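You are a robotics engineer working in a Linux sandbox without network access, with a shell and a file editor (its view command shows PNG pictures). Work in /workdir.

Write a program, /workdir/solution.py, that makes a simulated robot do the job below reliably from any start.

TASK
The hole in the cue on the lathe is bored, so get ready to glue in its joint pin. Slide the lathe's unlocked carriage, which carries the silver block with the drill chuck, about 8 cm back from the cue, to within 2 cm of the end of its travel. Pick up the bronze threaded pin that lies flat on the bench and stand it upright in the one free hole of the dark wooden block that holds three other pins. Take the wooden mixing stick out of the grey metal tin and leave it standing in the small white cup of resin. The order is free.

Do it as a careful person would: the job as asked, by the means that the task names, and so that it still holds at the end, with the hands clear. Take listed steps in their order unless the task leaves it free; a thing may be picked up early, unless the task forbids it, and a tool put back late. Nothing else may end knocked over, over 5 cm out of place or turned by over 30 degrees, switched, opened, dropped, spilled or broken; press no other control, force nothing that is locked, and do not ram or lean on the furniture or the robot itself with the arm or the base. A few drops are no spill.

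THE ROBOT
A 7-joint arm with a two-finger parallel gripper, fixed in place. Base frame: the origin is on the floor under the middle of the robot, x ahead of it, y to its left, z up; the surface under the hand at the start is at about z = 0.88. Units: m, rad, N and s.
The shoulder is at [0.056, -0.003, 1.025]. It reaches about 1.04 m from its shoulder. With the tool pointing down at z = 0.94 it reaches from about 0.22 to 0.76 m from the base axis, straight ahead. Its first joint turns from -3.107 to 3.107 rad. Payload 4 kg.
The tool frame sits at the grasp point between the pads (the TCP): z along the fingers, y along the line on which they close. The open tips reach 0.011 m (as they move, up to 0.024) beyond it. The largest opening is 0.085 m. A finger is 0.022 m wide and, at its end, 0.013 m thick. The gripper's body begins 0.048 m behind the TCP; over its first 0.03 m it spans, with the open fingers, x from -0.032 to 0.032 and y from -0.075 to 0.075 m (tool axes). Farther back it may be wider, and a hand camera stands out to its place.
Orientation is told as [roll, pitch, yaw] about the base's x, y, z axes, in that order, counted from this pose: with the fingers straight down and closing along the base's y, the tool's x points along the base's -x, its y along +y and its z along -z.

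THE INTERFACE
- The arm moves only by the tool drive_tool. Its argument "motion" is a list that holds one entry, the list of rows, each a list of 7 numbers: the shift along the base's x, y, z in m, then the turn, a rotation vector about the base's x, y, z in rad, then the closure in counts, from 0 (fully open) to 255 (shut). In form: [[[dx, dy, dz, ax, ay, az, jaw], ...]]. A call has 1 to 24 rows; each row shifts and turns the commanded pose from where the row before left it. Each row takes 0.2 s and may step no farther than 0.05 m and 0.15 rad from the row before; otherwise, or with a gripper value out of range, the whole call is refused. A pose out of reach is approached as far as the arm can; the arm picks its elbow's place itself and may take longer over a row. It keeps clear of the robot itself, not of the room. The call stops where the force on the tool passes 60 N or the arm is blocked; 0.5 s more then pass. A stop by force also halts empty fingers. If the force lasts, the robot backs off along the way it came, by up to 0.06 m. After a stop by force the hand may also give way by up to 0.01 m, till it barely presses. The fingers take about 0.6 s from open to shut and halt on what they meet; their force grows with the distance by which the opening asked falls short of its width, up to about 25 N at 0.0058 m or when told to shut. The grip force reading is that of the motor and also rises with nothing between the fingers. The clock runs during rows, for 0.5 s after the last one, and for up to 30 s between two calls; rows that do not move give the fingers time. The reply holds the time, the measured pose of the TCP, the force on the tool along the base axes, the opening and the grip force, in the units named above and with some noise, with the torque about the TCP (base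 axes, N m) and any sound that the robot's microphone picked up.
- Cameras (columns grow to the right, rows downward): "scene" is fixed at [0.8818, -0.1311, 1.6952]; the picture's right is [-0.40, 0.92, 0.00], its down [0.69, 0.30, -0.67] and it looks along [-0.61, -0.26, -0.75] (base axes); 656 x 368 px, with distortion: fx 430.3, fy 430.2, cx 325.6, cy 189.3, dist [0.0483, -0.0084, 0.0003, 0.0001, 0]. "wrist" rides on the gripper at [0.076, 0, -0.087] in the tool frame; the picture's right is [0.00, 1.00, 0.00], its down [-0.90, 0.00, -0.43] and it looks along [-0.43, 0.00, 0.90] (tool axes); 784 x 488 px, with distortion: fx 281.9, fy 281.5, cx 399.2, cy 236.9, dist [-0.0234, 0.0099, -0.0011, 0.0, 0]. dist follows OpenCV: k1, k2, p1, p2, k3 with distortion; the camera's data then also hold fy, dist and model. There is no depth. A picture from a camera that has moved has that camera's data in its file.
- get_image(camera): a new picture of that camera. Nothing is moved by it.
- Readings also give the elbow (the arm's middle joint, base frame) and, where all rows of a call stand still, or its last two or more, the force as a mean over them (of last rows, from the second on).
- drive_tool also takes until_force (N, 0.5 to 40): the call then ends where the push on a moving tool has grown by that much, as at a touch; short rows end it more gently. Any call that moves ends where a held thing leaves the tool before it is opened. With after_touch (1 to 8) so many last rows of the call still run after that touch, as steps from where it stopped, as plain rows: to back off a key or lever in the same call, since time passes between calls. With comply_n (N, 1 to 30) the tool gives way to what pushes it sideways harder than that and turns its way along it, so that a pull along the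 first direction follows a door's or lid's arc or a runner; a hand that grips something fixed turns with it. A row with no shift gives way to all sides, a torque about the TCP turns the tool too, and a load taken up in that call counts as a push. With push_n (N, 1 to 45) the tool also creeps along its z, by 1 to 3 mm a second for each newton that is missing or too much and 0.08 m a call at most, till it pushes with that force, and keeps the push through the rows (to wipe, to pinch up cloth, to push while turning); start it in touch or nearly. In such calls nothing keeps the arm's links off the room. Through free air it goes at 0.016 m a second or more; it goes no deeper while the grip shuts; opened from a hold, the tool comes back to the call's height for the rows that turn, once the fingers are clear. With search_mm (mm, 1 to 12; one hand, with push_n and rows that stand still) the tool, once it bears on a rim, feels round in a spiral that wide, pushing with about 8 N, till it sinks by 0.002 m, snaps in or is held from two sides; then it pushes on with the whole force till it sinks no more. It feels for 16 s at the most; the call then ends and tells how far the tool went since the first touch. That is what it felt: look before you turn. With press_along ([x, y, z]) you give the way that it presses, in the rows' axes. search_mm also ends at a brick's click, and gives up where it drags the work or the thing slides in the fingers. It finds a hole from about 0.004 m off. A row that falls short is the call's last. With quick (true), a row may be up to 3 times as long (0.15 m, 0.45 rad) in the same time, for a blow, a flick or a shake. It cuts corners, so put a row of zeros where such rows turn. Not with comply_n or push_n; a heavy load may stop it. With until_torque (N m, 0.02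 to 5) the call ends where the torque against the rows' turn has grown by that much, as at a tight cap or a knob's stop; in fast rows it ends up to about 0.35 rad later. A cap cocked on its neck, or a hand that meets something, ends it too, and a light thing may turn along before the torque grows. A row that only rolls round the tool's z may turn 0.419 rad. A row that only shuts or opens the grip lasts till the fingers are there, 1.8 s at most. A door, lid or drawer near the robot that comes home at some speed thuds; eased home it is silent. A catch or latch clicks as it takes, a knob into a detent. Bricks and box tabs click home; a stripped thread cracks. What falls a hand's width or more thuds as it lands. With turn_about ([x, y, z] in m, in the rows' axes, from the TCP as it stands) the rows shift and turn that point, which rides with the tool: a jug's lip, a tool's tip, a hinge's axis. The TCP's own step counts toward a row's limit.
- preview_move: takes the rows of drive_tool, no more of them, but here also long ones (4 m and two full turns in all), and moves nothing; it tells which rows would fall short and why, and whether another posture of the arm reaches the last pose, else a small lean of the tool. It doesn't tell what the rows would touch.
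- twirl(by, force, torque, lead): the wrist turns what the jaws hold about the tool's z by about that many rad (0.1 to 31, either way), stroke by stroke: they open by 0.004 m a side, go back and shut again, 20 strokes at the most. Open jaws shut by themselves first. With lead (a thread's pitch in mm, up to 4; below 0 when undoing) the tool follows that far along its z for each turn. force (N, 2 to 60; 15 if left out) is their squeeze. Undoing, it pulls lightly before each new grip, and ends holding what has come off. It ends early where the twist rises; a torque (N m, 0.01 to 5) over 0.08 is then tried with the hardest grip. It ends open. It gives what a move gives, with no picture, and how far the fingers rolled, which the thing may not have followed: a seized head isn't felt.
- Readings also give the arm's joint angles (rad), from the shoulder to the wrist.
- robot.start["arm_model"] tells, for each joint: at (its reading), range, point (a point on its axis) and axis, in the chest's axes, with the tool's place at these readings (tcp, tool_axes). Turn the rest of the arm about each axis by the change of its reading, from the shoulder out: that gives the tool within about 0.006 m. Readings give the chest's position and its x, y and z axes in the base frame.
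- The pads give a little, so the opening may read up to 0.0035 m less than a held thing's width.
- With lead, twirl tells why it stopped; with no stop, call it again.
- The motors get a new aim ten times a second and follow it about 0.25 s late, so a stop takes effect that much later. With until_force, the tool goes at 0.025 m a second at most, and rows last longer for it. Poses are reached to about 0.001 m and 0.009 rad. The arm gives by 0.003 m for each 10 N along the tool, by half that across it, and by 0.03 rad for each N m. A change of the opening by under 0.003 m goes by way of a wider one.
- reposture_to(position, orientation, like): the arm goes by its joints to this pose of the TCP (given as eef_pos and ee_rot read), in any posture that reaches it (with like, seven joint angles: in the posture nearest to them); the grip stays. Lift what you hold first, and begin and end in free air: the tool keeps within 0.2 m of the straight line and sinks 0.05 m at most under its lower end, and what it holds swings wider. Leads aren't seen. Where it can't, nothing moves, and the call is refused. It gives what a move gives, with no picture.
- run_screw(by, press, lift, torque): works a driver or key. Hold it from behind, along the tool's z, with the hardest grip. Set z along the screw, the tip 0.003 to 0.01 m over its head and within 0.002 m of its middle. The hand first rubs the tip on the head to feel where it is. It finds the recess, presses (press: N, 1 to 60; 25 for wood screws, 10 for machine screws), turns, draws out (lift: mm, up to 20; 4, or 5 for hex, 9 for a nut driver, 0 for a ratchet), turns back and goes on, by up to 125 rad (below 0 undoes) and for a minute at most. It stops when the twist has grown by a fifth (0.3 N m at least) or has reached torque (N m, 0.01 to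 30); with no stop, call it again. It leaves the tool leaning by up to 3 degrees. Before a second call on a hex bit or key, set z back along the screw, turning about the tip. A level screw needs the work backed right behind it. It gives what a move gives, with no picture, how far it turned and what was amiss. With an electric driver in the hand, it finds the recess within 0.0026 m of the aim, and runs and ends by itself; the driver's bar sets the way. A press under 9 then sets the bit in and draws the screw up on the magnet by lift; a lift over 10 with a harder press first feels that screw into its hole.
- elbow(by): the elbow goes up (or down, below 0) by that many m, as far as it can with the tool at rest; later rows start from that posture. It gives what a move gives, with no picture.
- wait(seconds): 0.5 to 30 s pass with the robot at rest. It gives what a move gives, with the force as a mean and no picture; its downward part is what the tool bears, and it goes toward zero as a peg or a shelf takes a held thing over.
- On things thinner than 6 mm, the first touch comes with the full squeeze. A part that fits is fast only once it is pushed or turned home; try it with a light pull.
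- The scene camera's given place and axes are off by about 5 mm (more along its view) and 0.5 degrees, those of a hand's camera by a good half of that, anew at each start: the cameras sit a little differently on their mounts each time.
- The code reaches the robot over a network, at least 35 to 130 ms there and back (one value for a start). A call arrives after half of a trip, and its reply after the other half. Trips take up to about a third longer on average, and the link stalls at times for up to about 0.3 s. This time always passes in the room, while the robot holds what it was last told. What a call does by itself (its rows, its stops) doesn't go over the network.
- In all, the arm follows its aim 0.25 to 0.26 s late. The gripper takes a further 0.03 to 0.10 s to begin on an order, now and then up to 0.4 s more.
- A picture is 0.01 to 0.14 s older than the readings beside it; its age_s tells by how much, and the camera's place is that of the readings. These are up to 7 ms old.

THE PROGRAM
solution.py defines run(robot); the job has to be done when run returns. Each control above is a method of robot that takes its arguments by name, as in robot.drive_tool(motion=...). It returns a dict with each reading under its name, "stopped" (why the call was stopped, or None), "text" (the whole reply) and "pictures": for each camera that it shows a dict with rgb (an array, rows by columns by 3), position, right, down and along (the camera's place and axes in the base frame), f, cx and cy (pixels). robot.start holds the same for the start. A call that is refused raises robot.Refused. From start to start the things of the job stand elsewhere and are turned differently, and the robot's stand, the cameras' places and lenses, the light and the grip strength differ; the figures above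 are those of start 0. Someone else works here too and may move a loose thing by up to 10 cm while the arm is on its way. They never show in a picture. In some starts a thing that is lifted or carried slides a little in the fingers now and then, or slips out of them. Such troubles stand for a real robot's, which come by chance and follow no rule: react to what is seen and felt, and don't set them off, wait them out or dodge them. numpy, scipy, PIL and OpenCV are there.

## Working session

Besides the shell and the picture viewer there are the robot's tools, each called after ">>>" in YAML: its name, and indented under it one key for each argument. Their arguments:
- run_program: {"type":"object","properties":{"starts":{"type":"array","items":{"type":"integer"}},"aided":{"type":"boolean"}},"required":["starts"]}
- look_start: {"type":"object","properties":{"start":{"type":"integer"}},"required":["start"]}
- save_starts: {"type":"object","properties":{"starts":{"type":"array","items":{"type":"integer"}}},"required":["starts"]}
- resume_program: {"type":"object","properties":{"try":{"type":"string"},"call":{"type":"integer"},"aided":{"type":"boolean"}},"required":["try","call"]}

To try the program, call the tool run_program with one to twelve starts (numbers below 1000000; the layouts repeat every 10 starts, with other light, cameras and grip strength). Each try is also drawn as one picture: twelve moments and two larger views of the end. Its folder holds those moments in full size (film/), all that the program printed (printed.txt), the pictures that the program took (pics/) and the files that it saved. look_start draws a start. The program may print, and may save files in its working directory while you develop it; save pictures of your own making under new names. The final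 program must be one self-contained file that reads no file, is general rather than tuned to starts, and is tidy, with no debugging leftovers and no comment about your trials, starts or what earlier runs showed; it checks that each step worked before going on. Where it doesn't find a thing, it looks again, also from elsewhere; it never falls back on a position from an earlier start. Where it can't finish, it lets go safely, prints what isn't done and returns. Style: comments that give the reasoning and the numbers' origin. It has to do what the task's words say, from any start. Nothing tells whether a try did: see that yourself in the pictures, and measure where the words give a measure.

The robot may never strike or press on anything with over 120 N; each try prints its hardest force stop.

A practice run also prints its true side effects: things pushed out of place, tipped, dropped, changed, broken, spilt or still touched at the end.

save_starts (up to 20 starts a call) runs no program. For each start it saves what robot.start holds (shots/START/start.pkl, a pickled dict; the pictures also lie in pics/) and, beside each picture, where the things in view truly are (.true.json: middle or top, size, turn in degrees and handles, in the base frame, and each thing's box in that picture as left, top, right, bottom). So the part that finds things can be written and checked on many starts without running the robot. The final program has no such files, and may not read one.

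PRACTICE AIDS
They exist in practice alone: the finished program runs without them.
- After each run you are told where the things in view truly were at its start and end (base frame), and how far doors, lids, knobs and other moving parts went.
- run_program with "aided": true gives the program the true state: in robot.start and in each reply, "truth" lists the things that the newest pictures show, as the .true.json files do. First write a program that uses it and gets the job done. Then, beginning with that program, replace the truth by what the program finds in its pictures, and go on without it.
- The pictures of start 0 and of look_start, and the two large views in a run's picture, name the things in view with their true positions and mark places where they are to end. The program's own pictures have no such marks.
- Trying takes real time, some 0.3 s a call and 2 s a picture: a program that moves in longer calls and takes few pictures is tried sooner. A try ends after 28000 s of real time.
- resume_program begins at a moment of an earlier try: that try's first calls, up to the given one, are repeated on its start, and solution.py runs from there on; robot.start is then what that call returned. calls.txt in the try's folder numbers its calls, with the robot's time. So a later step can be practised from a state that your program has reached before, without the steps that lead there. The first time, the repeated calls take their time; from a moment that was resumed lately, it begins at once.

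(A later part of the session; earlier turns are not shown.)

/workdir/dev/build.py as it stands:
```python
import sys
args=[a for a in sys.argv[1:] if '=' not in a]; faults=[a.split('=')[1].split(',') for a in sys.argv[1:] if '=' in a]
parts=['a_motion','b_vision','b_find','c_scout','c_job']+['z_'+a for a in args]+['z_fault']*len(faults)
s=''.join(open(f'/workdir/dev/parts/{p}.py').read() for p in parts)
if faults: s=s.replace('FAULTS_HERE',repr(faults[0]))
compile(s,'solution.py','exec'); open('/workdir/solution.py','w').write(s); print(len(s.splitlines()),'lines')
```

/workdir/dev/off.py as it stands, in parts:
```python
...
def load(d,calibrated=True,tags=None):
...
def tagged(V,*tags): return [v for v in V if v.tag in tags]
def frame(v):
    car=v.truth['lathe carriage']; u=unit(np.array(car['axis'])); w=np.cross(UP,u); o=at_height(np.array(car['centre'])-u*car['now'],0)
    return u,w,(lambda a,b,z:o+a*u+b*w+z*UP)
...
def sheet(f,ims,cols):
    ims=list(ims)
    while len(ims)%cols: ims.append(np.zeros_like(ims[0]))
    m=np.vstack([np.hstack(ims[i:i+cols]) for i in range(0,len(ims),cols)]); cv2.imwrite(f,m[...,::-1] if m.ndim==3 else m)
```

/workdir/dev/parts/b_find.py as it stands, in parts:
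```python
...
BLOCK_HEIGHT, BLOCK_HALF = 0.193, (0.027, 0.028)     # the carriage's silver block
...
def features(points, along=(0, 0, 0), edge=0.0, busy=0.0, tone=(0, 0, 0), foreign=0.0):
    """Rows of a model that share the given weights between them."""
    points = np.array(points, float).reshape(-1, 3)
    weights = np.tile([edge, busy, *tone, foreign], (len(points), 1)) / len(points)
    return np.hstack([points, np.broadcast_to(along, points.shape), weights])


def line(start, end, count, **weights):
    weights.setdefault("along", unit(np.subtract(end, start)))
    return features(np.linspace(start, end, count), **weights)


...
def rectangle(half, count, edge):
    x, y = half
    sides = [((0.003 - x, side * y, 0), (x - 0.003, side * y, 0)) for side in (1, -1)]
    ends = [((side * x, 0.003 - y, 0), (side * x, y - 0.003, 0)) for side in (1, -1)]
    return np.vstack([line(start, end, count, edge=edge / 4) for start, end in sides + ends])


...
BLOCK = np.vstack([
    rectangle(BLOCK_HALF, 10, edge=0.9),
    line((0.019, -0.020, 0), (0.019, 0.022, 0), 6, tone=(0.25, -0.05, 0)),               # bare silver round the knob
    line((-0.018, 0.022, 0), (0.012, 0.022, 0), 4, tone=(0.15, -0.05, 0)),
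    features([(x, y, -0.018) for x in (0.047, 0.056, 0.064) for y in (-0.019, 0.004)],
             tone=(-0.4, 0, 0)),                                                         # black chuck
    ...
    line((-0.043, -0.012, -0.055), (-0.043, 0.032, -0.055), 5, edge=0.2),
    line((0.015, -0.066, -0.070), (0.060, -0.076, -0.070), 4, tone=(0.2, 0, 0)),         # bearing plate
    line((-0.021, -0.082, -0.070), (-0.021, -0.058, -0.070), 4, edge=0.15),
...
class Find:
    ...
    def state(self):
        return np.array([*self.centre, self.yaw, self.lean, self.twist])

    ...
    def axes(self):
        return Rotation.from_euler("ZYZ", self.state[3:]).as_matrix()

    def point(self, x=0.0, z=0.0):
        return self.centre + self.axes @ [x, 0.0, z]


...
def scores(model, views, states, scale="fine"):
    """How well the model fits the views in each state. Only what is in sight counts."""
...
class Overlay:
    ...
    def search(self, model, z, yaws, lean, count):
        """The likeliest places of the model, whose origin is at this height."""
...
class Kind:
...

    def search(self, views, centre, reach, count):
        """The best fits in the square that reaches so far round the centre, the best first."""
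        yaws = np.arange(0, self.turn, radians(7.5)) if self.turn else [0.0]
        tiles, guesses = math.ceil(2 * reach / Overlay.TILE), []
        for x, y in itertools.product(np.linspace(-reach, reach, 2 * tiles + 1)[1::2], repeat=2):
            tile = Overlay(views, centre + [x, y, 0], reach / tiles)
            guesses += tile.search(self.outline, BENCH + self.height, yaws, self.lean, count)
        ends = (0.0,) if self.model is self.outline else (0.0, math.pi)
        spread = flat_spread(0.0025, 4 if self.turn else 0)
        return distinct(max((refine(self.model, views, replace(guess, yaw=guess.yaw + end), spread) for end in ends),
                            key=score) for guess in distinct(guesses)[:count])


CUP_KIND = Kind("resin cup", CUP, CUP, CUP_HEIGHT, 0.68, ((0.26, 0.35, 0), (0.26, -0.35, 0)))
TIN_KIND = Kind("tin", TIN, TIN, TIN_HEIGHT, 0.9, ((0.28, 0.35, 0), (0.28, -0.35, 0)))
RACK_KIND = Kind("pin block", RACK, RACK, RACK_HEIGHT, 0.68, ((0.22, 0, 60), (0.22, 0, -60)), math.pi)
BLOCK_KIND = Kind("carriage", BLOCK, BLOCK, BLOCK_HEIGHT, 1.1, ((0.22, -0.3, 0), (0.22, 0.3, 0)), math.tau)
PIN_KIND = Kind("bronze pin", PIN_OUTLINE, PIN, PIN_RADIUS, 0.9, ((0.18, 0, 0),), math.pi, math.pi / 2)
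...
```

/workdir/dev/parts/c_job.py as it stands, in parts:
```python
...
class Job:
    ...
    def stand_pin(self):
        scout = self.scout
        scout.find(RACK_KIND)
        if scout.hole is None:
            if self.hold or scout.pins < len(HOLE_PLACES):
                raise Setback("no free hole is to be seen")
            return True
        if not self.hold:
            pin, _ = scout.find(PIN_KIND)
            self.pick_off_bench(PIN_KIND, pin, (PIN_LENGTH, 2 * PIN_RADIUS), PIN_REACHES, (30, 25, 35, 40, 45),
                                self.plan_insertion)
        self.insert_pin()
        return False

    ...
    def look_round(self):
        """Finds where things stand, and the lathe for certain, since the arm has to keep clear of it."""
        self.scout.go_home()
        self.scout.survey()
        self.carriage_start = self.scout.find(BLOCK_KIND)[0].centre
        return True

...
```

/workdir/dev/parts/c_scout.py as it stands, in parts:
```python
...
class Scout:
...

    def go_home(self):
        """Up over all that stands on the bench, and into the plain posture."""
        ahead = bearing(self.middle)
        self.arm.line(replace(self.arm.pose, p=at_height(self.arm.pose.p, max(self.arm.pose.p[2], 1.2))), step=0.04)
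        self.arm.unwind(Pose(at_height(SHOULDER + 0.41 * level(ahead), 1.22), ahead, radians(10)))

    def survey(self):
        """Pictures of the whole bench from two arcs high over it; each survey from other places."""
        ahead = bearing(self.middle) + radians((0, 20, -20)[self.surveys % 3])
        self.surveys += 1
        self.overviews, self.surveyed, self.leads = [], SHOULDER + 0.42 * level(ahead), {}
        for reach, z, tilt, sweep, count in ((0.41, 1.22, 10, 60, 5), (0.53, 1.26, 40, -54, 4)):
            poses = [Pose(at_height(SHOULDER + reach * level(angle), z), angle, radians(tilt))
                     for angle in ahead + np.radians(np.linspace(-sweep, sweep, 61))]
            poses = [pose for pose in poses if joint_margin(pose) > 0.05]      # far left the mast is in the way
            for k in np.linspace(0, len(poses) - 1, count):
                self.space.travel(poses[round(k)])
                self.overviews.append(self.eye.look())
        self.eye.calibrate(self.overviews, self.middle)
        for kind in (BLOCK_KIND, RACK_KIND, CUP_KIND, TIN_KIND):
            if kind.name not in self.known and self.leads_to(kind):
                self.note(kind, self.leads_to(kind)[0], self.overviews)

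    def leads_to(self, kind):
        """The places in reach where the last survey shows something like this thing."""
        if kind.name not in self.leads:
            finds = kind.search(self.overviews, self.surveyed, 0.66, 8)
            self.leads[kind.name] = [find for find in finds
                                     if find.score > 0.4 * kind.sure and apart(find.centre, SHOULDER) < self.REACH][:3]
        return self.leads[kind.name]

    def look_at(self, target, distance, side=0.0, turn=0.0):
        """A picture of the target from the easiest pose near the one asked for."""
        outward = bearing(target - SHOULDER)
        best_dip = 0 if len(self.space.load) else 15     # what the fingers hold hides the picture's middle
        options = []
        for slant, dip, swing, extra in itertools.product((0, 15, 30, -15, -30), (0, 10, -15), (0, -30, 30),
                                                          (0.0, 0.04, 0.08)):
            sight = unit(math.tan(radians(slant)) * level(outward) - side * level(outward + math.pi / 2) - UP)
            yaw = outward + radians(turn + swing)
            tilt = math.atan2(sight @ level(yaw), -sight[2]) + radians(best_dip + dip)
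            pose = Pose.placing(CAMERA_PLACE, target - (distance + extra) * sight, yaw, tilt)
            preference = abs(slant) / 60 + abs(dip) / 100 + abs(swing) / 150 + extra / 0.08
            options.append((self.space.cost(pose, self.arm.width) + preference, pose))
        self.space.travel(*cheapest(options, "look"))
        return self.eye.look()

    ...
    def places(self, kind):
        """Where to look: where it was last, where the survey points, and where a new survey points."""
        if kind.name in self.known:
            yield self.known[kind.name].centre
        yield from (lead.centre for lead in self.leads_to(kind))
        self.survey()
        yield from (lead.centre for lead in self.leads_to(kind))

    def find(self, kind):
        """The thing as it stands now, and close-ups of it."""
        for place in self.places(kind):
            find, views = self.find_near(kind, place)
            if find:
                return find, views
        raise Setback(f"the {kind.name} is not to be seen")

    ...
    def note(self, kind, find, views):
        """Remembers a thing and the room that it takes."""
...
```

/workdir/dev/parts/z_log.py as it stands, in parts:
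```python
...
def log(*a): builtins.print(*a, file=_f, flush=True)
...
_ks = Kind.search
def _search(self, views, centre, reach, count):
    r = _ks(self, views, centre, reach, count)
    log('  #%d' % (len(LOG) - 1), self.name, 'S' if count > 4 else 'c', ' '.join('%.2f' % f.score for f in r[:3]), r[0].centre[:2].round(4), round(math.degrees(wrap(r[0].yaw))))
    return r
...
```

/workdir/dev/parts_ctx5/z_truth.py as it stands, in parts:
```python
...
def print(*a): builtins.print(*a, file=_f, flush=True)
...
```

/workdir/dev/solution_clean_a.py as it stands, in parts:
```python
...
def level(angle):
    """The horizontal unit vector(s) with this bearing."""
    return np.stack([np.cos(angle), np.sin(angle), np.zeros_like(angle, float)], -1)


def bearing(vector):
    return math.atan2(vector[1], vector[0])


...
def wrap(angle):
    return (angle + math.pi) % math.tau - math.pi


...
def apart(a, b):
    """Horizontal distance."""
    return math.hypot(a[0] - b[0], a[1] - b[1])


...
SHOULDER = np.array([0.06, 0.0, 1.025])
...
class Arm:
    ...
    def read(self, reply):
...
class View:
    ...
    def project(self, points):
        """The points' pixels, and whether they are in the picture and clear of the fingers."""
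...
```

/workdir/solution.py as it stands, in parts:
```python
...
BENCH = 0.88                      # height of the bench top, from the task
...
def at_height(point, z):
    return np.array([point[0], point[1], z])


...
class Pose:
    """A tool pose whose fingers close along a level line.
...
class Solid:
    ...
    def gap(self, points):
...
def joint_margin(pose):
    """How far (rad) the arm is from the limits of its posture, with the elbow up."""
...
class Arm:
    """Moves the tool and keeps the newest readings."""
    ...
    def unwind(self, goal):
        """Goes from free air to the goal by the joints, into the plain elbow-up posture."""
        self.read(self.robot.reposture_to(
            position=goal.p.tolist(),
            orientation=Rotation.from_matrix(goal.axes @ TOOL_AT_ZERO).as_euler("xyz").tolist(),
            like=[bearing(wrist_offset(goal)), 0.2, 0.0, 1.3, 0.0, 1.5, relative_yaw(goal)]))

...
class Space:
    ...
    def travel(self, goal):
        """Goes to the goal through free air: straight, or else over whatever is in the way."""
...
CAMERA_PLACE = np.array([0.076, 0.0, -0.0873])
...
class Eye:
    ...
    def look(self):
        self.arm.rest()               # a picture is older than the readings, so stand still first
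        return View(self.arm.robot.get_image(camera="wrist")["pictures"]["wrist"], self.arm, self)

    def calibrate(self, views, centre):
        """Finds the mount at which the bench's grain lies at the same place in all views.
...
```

```bash
cd /workdir && cat > dev/t34.py <<'EOF'
exec(open('/workdir/dev/off.py').read())
for d in sys.argv[1:]:
    eye,V=load(d,tags=('survey',)); f=BLOCK_KIND.search(V,SHOULDER+0.42*level(bearing(eye.middle)),0.66,8)
    print(d[-7:],' | '.join('%.2f %s r%.2f y%d'%(x.score,((x.centre-f[0].centre)@f[0].axes)[:2].round(2),apart(x.centre,SHOULDER),np.degrees(wrap(x.yaw-f[0].yaw))) for x in f[:4]))
EOF
(python dev/t34.py runs/028_start{326952,437063,93629} & python dev/t34.py runs/028_start{982518,104730,9996}; wait)
```

```text
t982518 1.34 [0. 0.] r0.66 y0 | 1.18 [-0.15 -0.33] r0.78 y-87 | 0.85 [ 0.19 -0.27] r0.97 y-95 | 0.83 [-0.04 -0.06] r0.66 y90
t104730 1.42 [0. 0.] r0.72 y0 | 0.97 [-0.08 -0.04] r0.68 y-86 | 0.96 [-0.12 -0.04] r0.66 y-90 | 0.86 [-0.    0.03] r0.71 y2
art9996 1.06 [0. 0.] r0.81 y0 | 0.91 [-0.18 -0.32] r0.88 y-75 | 0.87 [-0.26 -0.3 ] r0.82 y1 | 0.82 [-0.09 -0.06] r0.76 y-79
t326952 1.44 [0. 0.] r0.66 y0 | 1.14 [-0.16 -0.32] r0.79 y-89 | 0.96 [-0.2  -0.32] r0.76 y-87 | 0.82 [ 0.18 -0.27] r0.96 y-95
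t437063 1.21 [0. 0.] r0.72 y0 | 1.15 [-0.16 -0.32] r0.82 y-85 | 0.86 [ 0.23 -0.05] r0.94 y-94 | 0.74 [-0.06 -0.07] r0.70 y-85
rt93629 1.22 [0. 0.] r0.80 y0 | 0.80 [-0.26 -0.29] r0.84 y-1 | 0.78 [-0.09  0.05] r0.70 y89 | 0.77 [-0.06  0.05] r0.72 y86
```

```bash
cd /workdir && cat > dev/t35.py <<'EOF'
exec(open('/workdir/dev/off.py').read())
d='runs/028_start982518'
eye,V=load(d,tags=('survey',)); f=BLOCK_KIND.search(V,SHOULDER+0.42*level(bearing(eye.middle)),0.66,8)
ims=[]
for v in V:
    im=v.rgb.copy(); n=0
    for x,c in ((f[0],(0,255,0)),(f[1],(255,0,255))):
        px,ok=v.project((BLOCK[:,:3]@x.axes.T+x.centre)[None])
        for p in px[ok]: cv2.circle(im,tuple(int(q) for q in p),1,c,-1)
        if x is f[1]: n=ok.mean(); s=scores(BLOCK,[v],x.state[None])[0]
    if n>0.2: ims.append(cv2.resize(im,None,fx=.8,fy=.8,interpolation=cv2.INTER_AREA)); print(n,s)
sheet('dev/z.png',ims,2)
EOF
python dev/t35.py
```

```text
1.0 1.0851616241720823
0.5131578947368421 0.9883782029578773
```

View /workdir/dev/z.png

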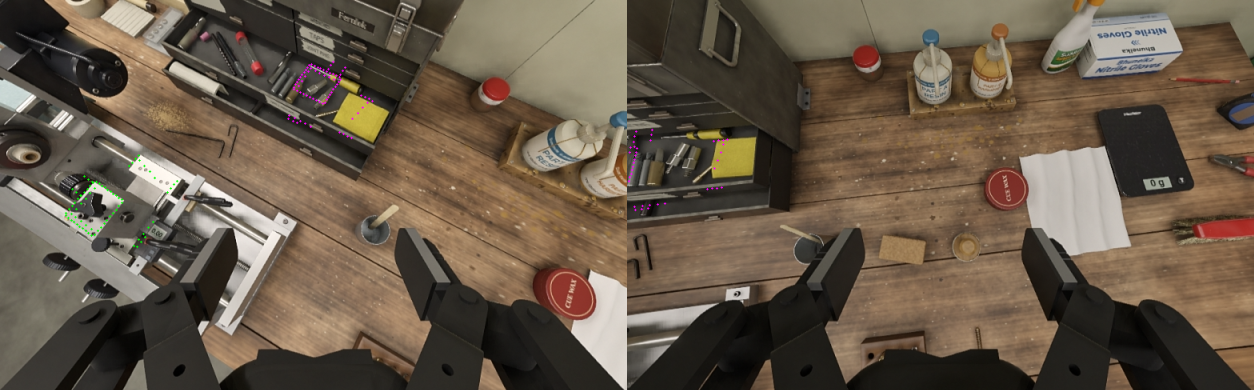

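```bash
cd /workdir && cat > dev/t36.py <<'EOF'
exec(open('/workdir/dev/off.py').read())
def model(a,b,plate,chuck):
    return np.vstack([
    rectangle(BLOCK_HALF, 10, edge=0.9),
    line((0.019, -0.020, 0), (0.019, 0.022, 0), 6, tone=a),
    line((-0.018, 0.022, 0), (0.012, 0.022, 0), 4, tone=b),
    features([(x, y, -0.018) for x in (0.047, 0.056, 0.064) for y in (-0.019, 0.004)], tone=(chuck, 0, 0)),
    line((-0.049, 0.012, -0.055), (-0.049, 0.030, -0.055), 3, tone=(-0.2, 0, 0)),
    line((-0.043, -0.012, -0.055), (-0.043, 0.032, -0.055), 5, edge=0.2),
    line((0.015, -0.066, -0.070), (0.060, -0.076, -0.070), 4, tone=plate),
    line((-0.021, -0.082, -0.070), (-0.021, -0.058, -0.070), 4, edge=0.15),
    line((0.068, -0.082, -0.070), (0.068, -0.058, -0.070), 4, edge=0.15)])
M=[BLOCK, model((.25,-.05,0),(.15,-.05,0),(.2,0,-.15),-.4), model((.4,-.05,0),(.25,-.05,0),(.2,0,-.15),-.3)]
for d in sys.argv[1:]:
    eye,V=load(d,tags=('survey','carriage')); S=tagged(V,'survey'); C=tagged(V,'carriage'); out=[]
    for m in M:
        k=replace(BLOCK_KIND,outline=m,model=m)
        f=k.search(S,SHOULDER+0.42*level(bearing(eye.middle)),0.66,8); f=[x for x in f if apart(x.centre,SHOULDER)<.85]
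        c=k.search(C[:2],f[0].centre,.13,4); c2=k.search(C[-2:],f[0].point(-.08),.13,4)
        out.append('S %.2f/%.2f c %.2f/%.2f %.2f/%.2f'%(f[0].score,f[1].score,c[0].score,c[1].score,c2[0].score,c2[1].score))
    print(d[-6:],' | '.join(out),flush=True)
EOF
(python dev/t36.py runs/028_start{326952,437063,93629,8885,7774} & python dev/t36.py runs/028_start{982518,104730,9996,215841,871407}; wait)
```

```text
326952 S 1.44/1.14 c 1.63/0.85 1.57/0.96 | S 1.53/0.89 c 1.72/0.93 1.65/1.06 | S 1.53/0.91 c 1.76/0.98 1.68/1.09
982518 S 1.34/1.18 c 1.56/0.82 1.53/0.90 | S 1.43/1.03 c 1.65/0.90 1.62/1.03 | S 1.45/0.96 c 1.69/0.92 1.65/1.06
437063 S 1.21/1.15 c 1.52/0.76 1.47/0.87 | S 1.31/0.69 c 1.61/0.84 1.56/0.96 | S 1.32/0.70 c 1.64/0.89 1.57/0.98
104730 S 1.42/0.97 c 1.60/0.83 1.50/0.92 | S 1.51/1.00 c 1.70/0.91 1.59/1.02 | S 1.54/1.01 c 1.72/0.95 1.60/1.02
t93629 S 1.22/0.80 c 1.52/0.65 1.45/0.86 | S 1.31/0.87 c 1.61/0.75 1.53/0.95 | S 1.31/0.85 c 1.64/0.70 1.54/0.97
rt9996 S 1.06/0.87 c 1.52/0.62 1.48/0.83 | S 1.14/0.84 c 1.62/0.76 1.58/0.92 | S 1.14/0.80 c 1.65/0.71 1.59/0.82
rt8885 S 1.26/0.91 c 1.53/0.81 1.43/0.95 | S 1.35/0.86 c 1.61/0.85 1.51/1.01 | S 1.31/0.68 c 1.64/0.91 1.52/1.00
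215841 S 1.43/0.88 c 1.53/0.81 1.50/0.90 | S 1.52/0.69 c 1.61/0.90 1.58/0.97 | S 1.54/0.71 c 1.65/0.94 1.60/1.00
rt7774 S 1.31/0.74 c 1.45/0.79 1.43/0.87 | S 1.39/0.89 c 1.54/0.88 1.51/0.96 | S 1.42/0.90 c 1.56/0.92 1.52/0.98
871407 S 1.27/0.76 c 1.43/0.76 1.40/0.83 | S 1.35/0.85 c 1.52/0.83 1.48/0.91 | S 1.37/0.82 c 1.54/0.87 1.48/0.91
```

```bash
cd /workdir && python - <<'EOF'
def sub(p,pairs):
    p='dev/parts/'+p; s=open(p).read()
    for a,b in pairs:
        assert s.count(a)==1,(p,a)
        s=s.replace(a,b)
    open(p,'w').write(s)
sub('b_find.py',[
("4, tone=(0.2, 0, 0)),         # bearing plate","4, tone=(0.2, 0, -0.15)),     # bright grey bearing plate"),
("RACK_HEIGHT, 0.68,","RACK_HEIGHT, 0.75,"),("BLOCK_HEIGHT, 1.1,","BLOCK_HEIGHT, 1.2,"),
('''    def search(self, views, centre, reach, count):
        """The best fits in the square that reaches so far round the centre, the best first."""
''','''    def search(self, views, centre, reach, count, possible=lambda find: True):
        """The best fits at possible places in the square that reaches so far round the centre, the best first."""
'''),
("            guesses += tile.search(self.outline, BENCH + self.height, yaws, self.lean, count)\n",
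 "            guesses += filter(possible, tile.search(self.outline, BENCH + self.height, yaws, self.lean, count))\n"),
])
s=open('dev/parts/c_scout.py').read()
old=s[s.index("    def go_home(self):"):s.index("    def look_at(self")]
new='''    def go_home(self):
        """Up over all that stands on the bench, and into the plain posture."""
        ahead, pose = bearing(self.middle), self.arm.pose
        # A hand that lies low can't rise far with its wrist at the limit, so it may have to point down more.
        lifts = [Pose(at_height(pose.p, max(pose.p[2], 1.2)), pose.yaw, tilt)
                 for tilt in (pose.tilt, radians(40), radians(10))]
        self.arm.line(max(lifts, key=lambda lift: min(joint_margin(lift), 0.2)), step=0.04)
        self.arm.unwind(Pose(at_height(SHOULDER + 0.41 * level(ahead), 1.22), ahead, radians(10)))

    def survey(self):
        """Pictures of the near, middle and far bench from arcs high over it; each survey from other places."""
        ahead = bearing(self.middle) + radians((0, 20, -20)[self.surveys % 3])
        self.surveys += 1
        self.overviews, self.surveyed, self.leads = [], SHOULDER + 0.42 * level(ahead), {}
        for reach, z, tilt, sweep, count in ((0.37, 1.22, -10, -25, 2), (0.41, 1.22, 10, 60, 5),
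                                             (0.53, 1.26, 40, -54, 4)):
            poses = [Pose(at_height(SHOULDER + reach * level(angle), z), angle, radians(tilt))
                     for angle in ahead + np.radians(np.linspace(-sweep, sweep, 61))]
            poses = [pose for pose in poses if joint_margin(pose) > 0.05]      # far left the mast is in the way
            for k in np.linspace(0, len(poses) - 1, min(count, len(poses))):
                self.space.travel(poses[round(k)])
                self.overviews.append(self.eye.look())
        self.eye.calibrate(self.overviews, self.middle)

    def leads_to(self, kind):
        """The places where the last survey shows something like this thing."""
        lathe = [] if kind is BLOCK_KIND else self.space.solids.get(BLOCK_KIND.name, [])

        def possible(find):       # in reach, and not among the lathe's many straight and round edges
            return (apart(find.centre, SHOULDER) < self.REACH
                    and all(solid.gap(find.centre[None]) > 0 for solid in lathe))

        if kind.name not in self.leads:
            finds = kind.search(self.overviews, self.surveyed, 0.66, 6, possible)
            self.leads[kind.name] = [find for find in finds if find.score > 0.4 * kind.sure][:3]
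        return self.leads[kind.name]

    def presume(self, *kinds):
        """Takes the best lead for the thing until a close-up tells better, so that the hand keeps clear of it."""
        for kind in kinds:
            if self.leads_to(kind):
                self.note(kind, self.leads_to(kind).pop(0), self.overviews)

'''
sub('c_scout.py',[(old,new)])
s=open('dev/parts/c_job.py').read()
old=s[s.index("        self.scout.go_home()\n        self.scout.survey()"):s.index("        return True\n\n    def recover")]
sub('c_job.py',[(old,'''        scout = self.scout
        scout.go_home()
        scout.survey()
        scout.presume(BLOCK_KIND)
        self.carriage_start = scout.find(BLOCK_KIND)[0].centre
        scout.presume(RACK_KIND, CUP_KIND, TIN_KIND)
''')])
sub('z_log.py',[("def _search(self, views, centre, reach, count):\n    r = _ks(self, views, centre, reach, count)\n","def _search(self, views, centre, reach, count, *a):\n    r = _ks(self, views, centre, reach, count, *a)\n    if not r: log('  nothing', self.name); return r\n")])
s=open('dev/parts/z_log.py').read()
s+='''
_uw = Arm.unwind
def _unwind(self, goal):
    log('     unwind from', self.pose.p, 'tilt', round(math.degrees(self.pose.tilt)), 'q', self.q.round(1)); _uw(self, goal)
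Arm.unwind = _unwind
'''
open('dev/parts/z_log.py','w').write(s)
EOF
python dev/build.py && awk 'length>120{print FNR": "length}' solution.py; python - <<'EOF'
exec(open('/workdir/solution.py').read())
for a in range(-100,101,20):
    print(a,round(joint_margin(Pose(at_height(SHOULDER+0.37*level(radians(a)),1.22),radians(a),radians(-10))),2),end=' | ')
import pickle,glob
print()
for d in sorted(glob.glob('/workdir/runs/028*')):
    L=pickle.load(open(d+'/views.pkl','rb')); sc=L[0]['scene']; al=np.array(sc['along']); p=np.array(sc['position']); m=p+al*(BENCH-p[2])/al[2]
    R=L[0]['R']; yaw=math.atan2(R[0,1],-R[1,1]); P=L[0]['p']
    print(d[-6:],round(math.degrees(bearing(m))),P.round(2),round(math.degrees(yaw)),[round(joint_margin(Pose(at_height(P,max(P[2],1.2)),yaw,radians(t))),2) for t in (0,40,10)])
EOF
```

```text
1344 lines
-100 -0.02 | -80 -0.02 | -60 -0.02 | -40 -0.02 | -20 -0.02 | 0 -0.02 | 20 -0.02 | 40 -0.02 | 60 -0.02 | 80 -0.02 | 100 -0.33 | 
104730 -71 [-0.04 -0.37  1.18] 180 [0.24, 0.31, 0.28]
215841 -50 [ 0.4  -0.22  1.16] 180 [0.22, -0.5, 0.03]
326952 12 [0.24 0.29 1.17] 180 [np.float64(0.24), -0.13, 0.16]
437063 -33 [0.37 0.07 1.13] 180 [0.14, -0.36, 0.09]
rt7774 -19 [ 0.35 -0.25  1.2 ] 180 [0.24, -0.34, 0.08]
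871407 -19 [ 0.38 -0.03  1.2 ] 180 [-0.0, -0.37, -0.02]
rt8885 -64 [ 0.37 -0.06  1.2 ] -180 [0.09, -0.37, 0.07]
t93629 19 [0.26 0.28 1.17] 180 [0.26, -0.16, 0.15]
982518 11 [0.37 0.06 1.19] 180 [0.11, -0.36, 0.08]
rt9996 18 [0.39 0.24 1.18] 180 [0.22, -0.47, 0.04]
```

```bash
cd /workdir && python - <<'EOF'
exec(open('/workdir/solution.py').read())
for z in (1.17,1.2,1.22):
  for tilt in (-10,-5,0,5):
    row=[]
    for reach in (.28,.31,.34,.37,.41):
        P=Pose(at_height(SHOULDER+reach*level(0.),z),0.,radians(tilt)); c=P.p+P.axes@CAMERA_PLACE
        row.append('%.2f: m %.2f band %.2f'%(reach,joint_margin(P),c[0]-(c[2]-.9)*math.tan(radians(25.5+6.7-tilt))))
    print(z,tilt,' | '.join(row))
EOF
```

```text
1.17 -10 0.28: m 0.20 band 0.12 | 0.31: m 0.19 band 0.15 | 0.34: m 0.18 band 0.18 | 0.37: m 0.15 band 0.21 | 0.41: m 0.11 band 0.25
1.17 -5 0.28: m 0.28 band 0.16 | 0.31: m 0.27 band 0.19 | 0.34: m 0.27 band 0.22 | 0.37: m 0.25 band 0.25 | 0.41: m 0.21 band 0.29
1.17 0 0.28: m 0.22 band 0.19 | 0.31: m 0.29 band 0.22 | 0.34: m 0.36 band 0.25 | 0.37: m 0.35 band 0.28 | 0.41: m 0.32 band 0.32
1.17 5 0.28: m 0.16 band 0.22 | 0.31: m 0.23 band 0.25 | 0.34: m 0.30 band 0.28 | 0.37: m 0.37 band 0.31 | 0.41: m 0.43 band 0.35
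1.2 -10 0.28: m 0.10 band 0.09 | 0.31: m 0.09 band 0.12 | 0.34: m 0.07 band 0.15 | 0.37: m 0.05 band 0.18 | 0.41: m -0.00 band 0.22
1.2 -5 0.28: m 0.18 band 0.13 | 0.31: m 0.18 band 0.16 | 0.34: m 0.17 band 0.19 | 0.37: m 0.15 band 0.22 | 0.41: m 0.11 band 0.26
1.2 0 0.28: m 0.24 band 0.17 | 0.31: m 0.26 band 0.20 | 0.34: m 0.26 band 0.23 | 0.37: m 0.25 band 0.26 | 0.41: m 0.22 band 0.30
1.2 5 0.28: m 0.17 band 0.21 | 0.31: m 0.24 band 0.24 | 0.34: m 0.31 band 0.27 | 0.37: m 0.35 band 0.30 | 0.41: m 0.33 band 0.34
1.22 -10 0.28: m 0.04 band 0.07 | 0.31: m 0.02 band 0.10 | 0.34: m 0.01 band 0.13 | 0.37: m -0.02 band 0.16 | 0.41: m -0.08 band 0.20
1.22 -5 0.28: m 0.11 band 0.12 | 0.31: m 0.11 band 0.15 | 0.34: m 0.10 band 0.18 | 0.37: m 0.08 band 0.21 | 0.41: m 0.03 band 0.25
1.22 0 0.28: m 0.20 band 0.16 | 0.31: m 0.20 band 0.19 | 0.34: m 0.19 band 0.22 | 0.37: m 0.18 band 0.25 | 0.41: m 0.15 band 0.29
1.22 5 0.28: m 0.18 band 0.20 | 0.31: m 0.25 band 0.23 | 0.34: m 0.29 band 0.26 | 0.37: m 0.28 band 0.29 | 0.41: m 0.26 band 0.33
```

```bash
cd /workdir && sed -i 's/((0.37, 1.22, -10, -25, 2), (0.41/((0.35, 1.2, -3, -25, 2), (0.41/' dev/parts/c_scout.py && python dev/build.py log
```

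```text
1450 lines
```

>>> run_program:
  starts: [1231,2345,3453,4569,5670,6782]

```text
start 1231: the program ran to its end; ended at 317 s after 155 calls; force stops 0; side effects: none; picture: runs/029_start1231/film.png
truly, at the start (base frame, m): lathe carriage middle [0.556, 0.106, 0.966], slid to 0.08 (shut 0.0, open 0.11); bronze joint pin middle [0.055, -0.352, 0.885], turned 45.0 degrees; free hole of the pin block top [0.211, -0.227, 0.887], turned -45.0 degrees; wooden mixing stick middle [0.433, -0.32, 0.953], turned 45.0 degrees; mixing cup middle [-0.002, -0.431, 0.905], turned 140.0 degrees; clamp jaw middle [0.478, 0.022, 1.02], turned to -0.3 degrees (shut -25.0, open 20.0); readout on-off button middle [0.471, 0.059, 1.017], slid to -0.0 (shut 0.0, open 0.002); spring clamp middle [0.478, 0.022, 0.995], turned -118.0 degrees; clamp jaw middle [0.54, -0.034, 1.012], turned to -0.9 degrees (shut -23.0, open 20.0); three-wing lock knob middle [0.543, 0.071, 1.091], turned to 0.0 degrees (shut 0.0, open 120.0); spring clamp middle [0.54, -0.034, 0.992], turned -112.0 degrees; wooden shim middle [0.549, -0.008, 1.0], turned -45.0 degrees; cross slide middle [0.54, 0.079, 1.032], slid to -0.0 (shut 0.0, open 0.008); carriage thumbscrew middle [0.509, 0.12, 1.024], turned to 90.0 degrees (shut 0.0, open 120.0); drill chuck middle [0.587, 0.114, 1.056], slid to 0.0 (shut 0.0, open 0.04); cross feed wheel middle [0.45, 0.181, 0.96], turned to -0.0 degrees (shut 0.0, open 1440.0)
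truly, at the end (base frame, m): lathe carriage middle [0.5, 0.049, 0.966], slid to 0.0006 (shut 0.0, open 0.11); bronze joint pin middle [0.211, -0.228, 0.926], turned -90.0 degrees; free hole of the pin block top [0.211, -0.227, 0.887], turned -45.0 degrees; wooden mixing stick middle [-0.01, -0.459, 0.94], turned -15.0 degrees; mixing cup middle [-0.002, -0.43, 0.905], turned 139.0 degrees; steel joint pin middle [0.156, -0.282, 0.926], turned -45.0 degrees; steel joint pin middle [0.175, -0.264, 0.926], turned -45.0 degrees; brass joint pin middle [0.193, -0.245, 0.926], turned -45.0 degrees; drilled pin block middle [0.184, -0.255, 0.894], turned -45.0 degrees; felt buffing pad middle [0.191, -0.488, 0.902], turned -45.0 degrees; cork sanding block middle [0.29, -0.403, 0.893], turned 30.0 degrees; wax tin lid middle [0.198, -0.636, 0.905], turned -45.0 degrees; paper towel middle [0.064, -0.717, 0.886]; tin of cue wax middle [0.198, -0.636, 0.892], turned -45.0 degrees
truly, parts that move: lathe carriage slides from 0 (shut) to 110 (open) mm: 80 at the start, 0 to 80 on the way, 0.6 at the end; clamp jaw turns from -25 (shut) to 20 (open) degrees: -0.3 at the start, -0.3 to -0.2 on the way, -0.2 at the end; readout on-off button slides from 0 (shut) to 2 (open) mm: -0 at the start, -0 to -0 on the way, -0 at the end; clamp jaw turns from -23 (shut) to 20 (open) degrees: -0.9 at the start, -0.9 to -0.9 on the way, -0.9 at the end; three-wing lock knob turns from 0 (shut) to 120 (open) degrees: 0 at the start, 0 to 0 on the way, 0 at the end; cross slide slides from 0 (shut) to 8 (open) mm: -0 at the start, -0 to -0 on the way, -0 at the end; carriage thumbscrew turns from 0 (shut) to 120 (open) degrees: 90 at the start, 90 to 90 on the way, 90 at the end; drill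 chuck slides from 0 (shut) to 40 (open) mm: 0 at the start, 0 to 0 on the way, 0 at the end
Done: the pin in its hole.
Done: the carriage slid back.
Done: the stick in the resin.

start 2345: the program ran to its end; ended at 328 s after 172 calls; force stops 0; side effects: none; picture: runs/029_start2345/film.png
truly, at the start (base frame, m): lathe carriage middle [0.556, 0.106, 0.966], slid to 0.08 (shut 0.0, open 0.11); bronze joint pin middle [0.055, -0.352, 0.885], turned 45.0 degrees; free hole of the pin block top [0.212, -0.227, 0.887], turned -45.0 degrees; wooden mixing stick middle [0.433, -0.32, 0.953], turned 45.0 degrees; mixing cup middle [0.058, -0.273, 0.905], turned -40.0 degrees; brass joint pin middle [0.193, -0.245, 0.926], turned -45.0 degrees; steel joint pin middle [0.175, -0.264, 0.926], turned -45.0 degrees; steel joint pin middle [0.156, -0.282, 0.926], turned -45.0 degrees; drilled pin block middle [0.184, -0.254, 0.894], turned -45.0 degrees; cork sanding block middle [0.29, -0.403, 0.893], turned 30.0 degrees; tin of mixing sticks middle [0.417, -0.304, 0.915], turned -45.0 degrees; felt buffing pad middle [0.191, -0.488, 0.902], turned -45.0 degrees; clamp jaw middle [0.478, 0.023, 1.02], turned to -0.3 degrees (shut -25.0, open 20.0); chest catch middle [0.657, -0.374, 1.131], turned to 0.0 degrees (shut 0.0, open 80.0); clamp jaw middle [0.54, -0.033, 1.012], turned to -0.9 degrees (shut -23.0, open 20.0); spring clamp middle [0.478, 0.022, 0.995], turned -118.0 degrees
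truly, at the end (base frame, m): lathe carriage middle [0.501, 0.05, 0.966], slid to 0.0013 (shut 0.0, open 0.11); bronze joint pin middle [0.212, -0.228, 0.926], turned -90.0 degrees; free hole of the pin block top [0.212, -0.227, 0.887], turned -45.0 degrees; wooden mixing stick middle [0.087, -0.273, 0.94], turned 91.0 degrees; mixing cup middle [0.058, -0.273, 0.905], turned -39.0 degrees; steel joint pin middle [0.157, -0.282, 0.926], turned -45.0 degrees; steel joint pin middle [0.175, -0.264, 0.926], turned -45.0 degrees; brass joint pin middle [0.193, -0.245, 0.926], turned -45.0 degrees; drilled pin block middle [0.184, -0.255, 0.894], turned -45.0 degrees; felt buffing pad middle [0.191, -0.488, 0.902], turned -45.0 degrees; cork sanding block middle [0.29, -0.403, 0.893], turned 30.0 degrees
truly, parts that move: lathe carriage slides from 0 (shut) to 110 (open) mm: 80 at the start, 0 to 80 on the way, 1.3 at the end; clamp jaw turns from -25 (shut) to 20 (open) degrees: -0.3 at the start, -0.3 to -0.2 on the way, -0.2 at the end; chest catch turns from 0 (shut) to 80 (open) degrees: 0 at the start, 0 to 0 on the way, 0 at the end; clamp jaw turns from -23 (shut) to 20 (open) degrees: -0.9 at the start, -0.9 to -0.9 on the way, -0.9 at the end; three-wing lock knob turns from 0 (shut) to 120 (open) degrees: 0 at the start, 0 to 0 on the way, 0 at the end; readout unit button slides from 0 (shut) to 2 (open) mm: -0 at the start, -0 to -0 on the way, -0 at the end; readout on-off button slides from 0 (shut) to 2 (open) mm: -0 at the start, -0 to -0 on the way, -0 at the end; cross slide slides from 0 (shut) to 8 (open) mm: -0 at the start, -0 to -0 on the way, -0 at the end
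Done: the pin in its hole.
Done: the carriage slid back.
Done: the stick in the resin.

start 3453: the program ran to its end; ended at 309 s after 155 calls; force stops 0; side effects: none; picture: runs/029_start3453/film.png
truly, at the start (base frame, m): lathe carriage middle [0.768, 0.177, 0.966], slid to 0.08 (shut 0.0, open 0.11); bronze joint pin middle [0.267, -0.281, 0.885], turned 45.0 degrees; free hole of the pin block top [0.424, -0.156, 0.887], turned -45.0 degrees; wooden mixing stick middle [0.645, -0.249, 0.953], turned 45.0 degrees; mixing cup middle [0.218, -0.363, 0.905], turned -9.0 degrees; steel joint pin middle [0.368, -0.211, 0.926], turned -45.0 degrees; steel joint pin middle [0.387, -0.193, 0.926], turned -45.0 degrees; brass joint pin middle [0.405, -0.174, 0.926], turned -45.0 degrees; drilled pin block middle [0.396, -0.184, 0.894], turned -45.0 degrees; felt buffing pad middle [0.403, -0.417, 0.902], turned -45.0 degrees; cork sanding block middle [0.502, -0.332, 0.893], turned 30.0 degrees; wax tin lid middle [0.41, -0.566, 0.905], turned -45.0 degrees; tin of mixing sticks middle [0.629, -0.233, 0.915], turned -45.0 degrees; tin of cue wax middle [0.41, -0.566, 0.892], turned -45.0 degrees
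truly, at the end (base frame, m): lathe carriage middle [0.712, 0.12, 0.966], slid to 0.0003 (shut 0.0, open 0.11); bronze joint pin middle [0.424, -0.156, 0.926], turned -1.0 degrees; free hole of the pin block top [0.424, -0.156, 0.887], turned -45.0 degrees; wooden mixing stick middle [0.243, -0.379, 0.94], turned 60.0 degrees; mixing cup middle [0.218, -0.364, 0.905], turned -9.0 degrees; steel joint pin middle [0.368, -0.211, 0.926], turned -45.0 degrees; felt buffing pad middle [0.403, -0.417, 0.902], turned -45.0 degrees; steel joint pin middle [0.387, -0.193, 0.926], turned -45.0 degrees; brass joint pin middle [0.405, -0.174, 0.926], turned -45.0 degrees; drilled pin block middle [0.396, -0.184, 0.894], turned -45.0 degrees; paper towel middle [0.277, -0.646, 0.886]; wax tin lid middle [0.41, -0.566, 0.905], turned -45.0 degrees; tin of cue wax middle [0.41, -0.566, 0.892], turned -45.0 degrees; cork sanding block middle [0.502, -0.332, 0.893], turned 30.0 degrees
truly, parts that move: lathe carriage slides from 0 (shut) to 110 (open) mm: 80 at the start, 0 to 80 on the way, 0.3 at the end; clamp jaw turns from -25 (shut) to 20 (open) degrees: -0.3 at the start, -0.3 to -0.2 on the way, -0.2 at the end; clamp jaw turns from -23 (shut) to 20 (open) degrees: -0.9 at the start, -0.9 to -0.9 on the way, -0.9 at the end; three-wing lock knob turns from 0 (shut) to 120 (open) degrees: 0 at the start, 0 to 0 on the way, 0 at the end; carriage thumbscrew turns from 0 (shut) to 120 (open) degrees: 90 at the start, 90 to 90 on the way, 90 at the end; cross slide slides from 0 (shut) to 8 (open) mm: -0 at the start, -0 to -0 on the way, -0 at the end; readout zero button slides from 0 (shut) to 2 (open) mm: -0 at the start, -0 to -0 on the way, -0 at the end; readout on-off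 button slides from 0 (shut) to 2 (open) mm: -0 at the start, -0 to -0 on the way, -0 at the end
Done: the pin in its hole.
Done: the carriage slid back.
Done: the stick in the resin.

start 4569: the program ran to its end; ended at 319 s after 170 calls; force stops 0; side effects: none; picture: runs/029_start4569/film.png
truly, at the start (base frame, m): lathe carriage middle [0.519, 0.668, 0.966], slid to 0.08 (shut 0.0, open 0.11); bronze joint pin middle [0.488, -0.01, 0.885], turned 90.0 degrees; free hole of the pin block top [0.51, 0.189, 0.887], turned 0.0 degrees; wooden mixing stick middle [0.732, 0.28, 0.953], turned 90.0 degrees; mixing cup middle [0.397, -0.07, 0.905], turned 34.0 degrees; brass joint pin middle [0.51, 0.163, 0.926], turned 0.0 degrees; steel joint pin middle [0.51, 0.137, 0.926], turned 0.0 degrees; steel joint pin middle [0.51, 0.111, 0.926], turned 0.0 degrees; drilled pin block middle [0.51, 0.15, 0.894], turned 0.0 degrees; clamp jaw middle [0.522, 0.554, 1.02], turned to -0.3 degrees (shut -25.0, open 20.0); spring clamp middle [0.522, 0.554, 0.995], turned -73.0 degrees; cross feed wheel middle [0.39, 0.646, 0.96], turned to -0.0 degrees (shut 0.0, open 1440.0); carriage thumbscrew middle [0.475, 0.645, 1.024], turned to 90.0 degrees (shut 0.0, open 120.0)
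truly, at the end (base frame, m): lathe carriage middle [0.519, 0.589, 0.966], slid to 0.0006 (shut 0.0, open 0.11); bronze joint pin middle [0.51, 0.19, 0.926], turned 40.0 degrees; free hole of the pin block top [0.51, 0.189, 0.887], turned 0.0 degrees; wooden mixing stick middle [0.417, -0.049, 0.94], turned 135.0 degrees; mixing cup middle [0.397, -0.07, 0.905], turned 34.0 degrees; steel joint pin middle [0.51, 0.111, 0.926], turned 0.0 degrees; steel joint pin middle [0.51, 0.137, 0.926], turned 0.0 degrees; brass joint pin middle [0.51, 0.163, 0.926], turned 0.0 degrees; drilled pin block middle [0.51, 0.15, 0.894], turned 0.0 degrees; felt buffing pad middle [0.68, -0.01, 0.902], turned 0.0 degrees
truly, parts that move: lathe carriage slides from 0 (shut) to 110 (open) mm: 80 at the start, 0 to 80.1 on the way, 0.6 at the end; clamp jaw turns from -25 (shut) to 20 (open) degrees: -0.3 at the start, -0.3 to -0.3 on the way, -0.3 at the end; cross feed wheel turns from 0 (shut) to 1440 (open) degrees: -0 at the start, -0 to -0 on the way, -0 at the end; carriage thumbscrew turns from 0 (shut) to 120 (open) degrees: 90 at the start, 90 to 90 on the way, 90 at the end; clamp jaw turns from -25 (shut) to 20 (open) degrees: -0.3 at the start, -0.3 to -0.2 on the way, -0.2 at the end; clamp jaw turns from -23 (shut) to 20 (open) degrees: -0.9 at the start, -0.9 to -0.9 on the way, -0.9 at the end; three-wing lock knob turns from 0 (shut) to 120 (open) degrees: 0 at the start, 0 to 0 on the way, 0 at the end; cross slide slides from 0 (shut) to 8 (open) mm: -0 at the start, -0 to -0 on the way, -0 at the end
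Done: the pin in its hole.
Done: the carriage slid back.
Done: the stick in the resin.

start 5670: the program ran to its end; ended at 351 s after 193 calls; force stops 0; side effects: none; picture: runs/029_start5670/film.png
truly, at the start (base frame, m): lathe carriage middle [0.668, -0.419, 0.966], slid to 0.08 (shut 0.0, open 0.11); bronze joint pin middle [-0.01, -0.388, 0.885], turned 0.0 degrees; free hole of the pin block top [0.189, -0.41, 0.887], turned -90.0 degrees; wooden mixing stick middle [0.28, -0.632, 0.953], turned 0.0 degrees; mixing cup middle [0.211, -0.504, 0.905], turned -130.0 degrees; clamp jaw middle [0.554, -0.422, 1.02], turned to -0.3 degrees (shut -25.0, open 20.0); spring clamp middle [0.554, -0.422, 0.995], turned -163.0 degrees; cross feed wheel middle [0.646, -0.29, 0.96], turned to -0.0 degrees (shut 0.0, open 1440.0); carriage thumbscrew middle [0.645, -0.375, 1.024], turned to 90.0 degrees (shut 0.0, open 120.0); three-wing lock knob middle [0.634, -0.434, 1.091], turned to 0.0 degrees (shut 0.0, open 120.0); cross slide middle [0.638, -0.426, 1.032], slid to -0.0 (shut 0.0, open 0.008); clamp jaw middle [0.558, -0.506, 1.012], turned to -0.9 degrees (shut -23.0, open 20.0); wooden shim middle [0.582, -0.494, 1.0], turned -90.0 degrees; spring clamp middle [0.557, -0.506, 0.992], turned -157.0 degrees; drill chuck middle [0.696, -0.435, 1.056], slid to 0.0 (shut 0.0, open 0.04); carriage feed wheel middle [0.734, -0.29, 0.96], turned to 576.0 degrees (shut 0.0, open 792.0)
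truly, at the end (base frame, m): lathe carriage middle [0.589, -0.419, 0.966], slid to 0.0005 (shut 0.0, open 0.11); bronze joint pin middle [0.189, -0.41, 0.926], turned -51.0 degrees; free hole of the pin block top [0.189, -0.41, 0.887], turned -90.0 degrees; wooden mixing stick middle [0.218, -0.532, 0.94], turned 14.0 degrees; mixing cup middle [0.211, -0.504, 0.905], turned -130.0 degrees; steel joint pin middle [0.111, -0.41, 0.926], turned -90.0 degrees; steel joint pin middle [0.137, -0.41, 0.926], turned -90.0 degrees; brass joint pin middle [0.163, -0.41, 0.926], turned -90.0 degrees; drilled pin block middle [0.15, -0.41, 0.894], turned -90.0 degrees; cork sanding block middle [0.12, -0.59, 0.893], turned -15.0 degrees; felt buffing pad middle [-0.01, -0.58, 0.902], turned -90.0 degrees; tin of mixing sticks middle [0.28, -0.61, 0.915], turned -90.0 degrees; wax tin lid middle [-0.11, -0.69, 0.905], turned -90.0 degrees; tin of cue wax middle [-0.11, -0.69, 0.892], turned -90.0 degrees; clamp jaw middle [0.474, -0.422, 1.02], turned to -0.3 degrees (shut -25.0, open 20.0); clamp jaw middle [0.479, -0.506, 1.012], turned to -0.9 degrees (shut -23.0, open 20.0)
truly, parts that move: lathe carriage slides from 0 (shut) to 110 (open) mm: 80 at the start, 0 to 80 on the way, 0.5 at the end; clamp jaw turns from -25 (shut) to 20 (open) degrees: -0.3 at the start, -0.3 to -0.2 on the way, -0.2 at the end; cross feed wheel turns from 0 (shut) to 1440 (open) degrees: -0 at the start, -0.1 to -0 on the way, -0.1 at the end; carriage thumbscrew turns from 0 (shut) to 120 (open) degrees: 90 at the start, 90 to 90 on the way, 90 at the end; three-wing lock knob turns from 0 (shut) to 120 (open) degrees: 0 at the start, 0 to 0 on the way, 0 at the end; cross slide slides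 from 0 (shut) to 8 (open) mm: -0 at the start, -0 to -0 on the way, -0 at the end; clamp jaw turns from -23 (shut) to 20 (open) degrees: -0.9 at the start, -0.9 to -0.9 on the way, -0.9 at the end; drill chuck slides from 0 (shut) to 40 (open) mm: 0 at the start, 0 to 0 on the way, 0 at the end
Done: the pin in its hole.
Done: the carriage slid back.
Done: the stick in the resin.

start 6782: the program ran to its end; ended at 329 s after 173 calls; force stops 0; side effects: none; picture: runs/029_start6782/film.png
truly, at the start (base frame, m): lathe carriage middle [0.419, 0.568, 0.966], slid to 0.08 (shut 0.0, open 0.11); bronze joint pin middle [0.388, -0.11, 0.885], turned 90.0 degrees; free hole of the pin block top [0.41, 0.089, 0.887], turned 0.0 degrees; wooden mixing stick middle [0.632, 0.18, 0.953], turned 90.0 degrees; mixing cup middle [0.283, -0.112, 0.905], turned 170.0 degrees; brass joint pin middle [0.41, 0.063, 0.926], turned 0.0 degrees; steel joint pin middle [0.41, 0.037, 0.926], turned 0.0 degrees; steel joint pin middle [0.41, 0.011, 0.926], turned 0.0 degrees; drilled pin block middle [0.41, 0.05, 0.894], turned 0.0 degrees; cork sanding block middle [0.59, 0.02, 0.893], turned 75.0 degrees; tin of mixing sticks middle [0.61, 0.18, 0.915], turned 0.0 degrees; felt buffing pad middle [0.58, -0.11, 0.902], turned 0.0 degrees; clamp jaw middle [0.422, 0.454, 1.02], turned to -0.3 degrees (shut -25.0, open 20.0); spring clamp middle [0.422, 0.454, 0.995], turned -73.0 degrees; clamp jaw middle [0.506, 0.458, 1.012], turned to -0.9 degrees (shut -23.0, open 20.0); spring clamp middle [0.506, 0.457, 0.992], turned -67.0 degrees
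truly, at the end (base frame, m): lathe carriage middle [0.419, 0.489, 0.966], slid to 0.0009 (shut 0.0, open 0.11); bronze joint pin middle [0.411, 0.089, 0.926], turned 39.0 degrees; free hole of the pin block top [0.41, 0.089, 0.887], turned 0.0 degrees; wooden mixing stick middle [0.266, -0.137, 0.94], turned -33.0 degrees; mixing cup middle [0.283, -0.113, 0.905], turned 170.0 degrees; steel joint pin middle [0.41, 0.011, 0.926], turned 0.0 degrees; steel joint pin middle [0.41, 0.037, 0.926], turned 0.0 degrees; brass joint pin middle [0.41, 0.063, 0.926], turned 0.0 degrees; drilled pin block middle [0.41, 0.05, 0.894], turned 0.0 degrees; felt buffing pad middle [0.58, -0.11, 0.902], turned 0.0 degrees
truly, parts that move: lathe carriage slides from 0 (shut) to 110 (open) mm: 80 at the start, 0.1 to 80 on the way, 0.9 at the end; clamp jaw turns from -25 (shut) to 20 (open) degrees: -0.3 at the start, -0.3 to -0.2 on the way, -0.2 at the end; clamp jaw turns from -23 (shut) to 20 (open) degrees: -0.9 at the start, -0.9 to -0.9 on the way, -0.9 at the end; clamp jaw turns from -25 (shut) to 20 (open) degrees: -0.3 at the start, -0.3 to -0.3 on the way, -0.3 at the end; three-wing lock knob turns from 0 (shut) to 120 (open) degrees: 0 at the start, 0 to 0 on the way, 0 at the end; readout unit button slides from 0 (shut) to 2 (open) mm: -0 at the start, -0 to -0 on the way, -0 at the end; readout on-off button slides from 0 (shut) to 2 (open) mm: -0 at the start, -0 to -0 on the way, -0 at the end; readout zero button slides from 0 (shut) to 2 (open) mm: -0 at the start, -0 to -0 on the way, -0 at the end
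Done: the pin in its hole.
Done: the carriage slid back.
Done: the stick in the resin.
```

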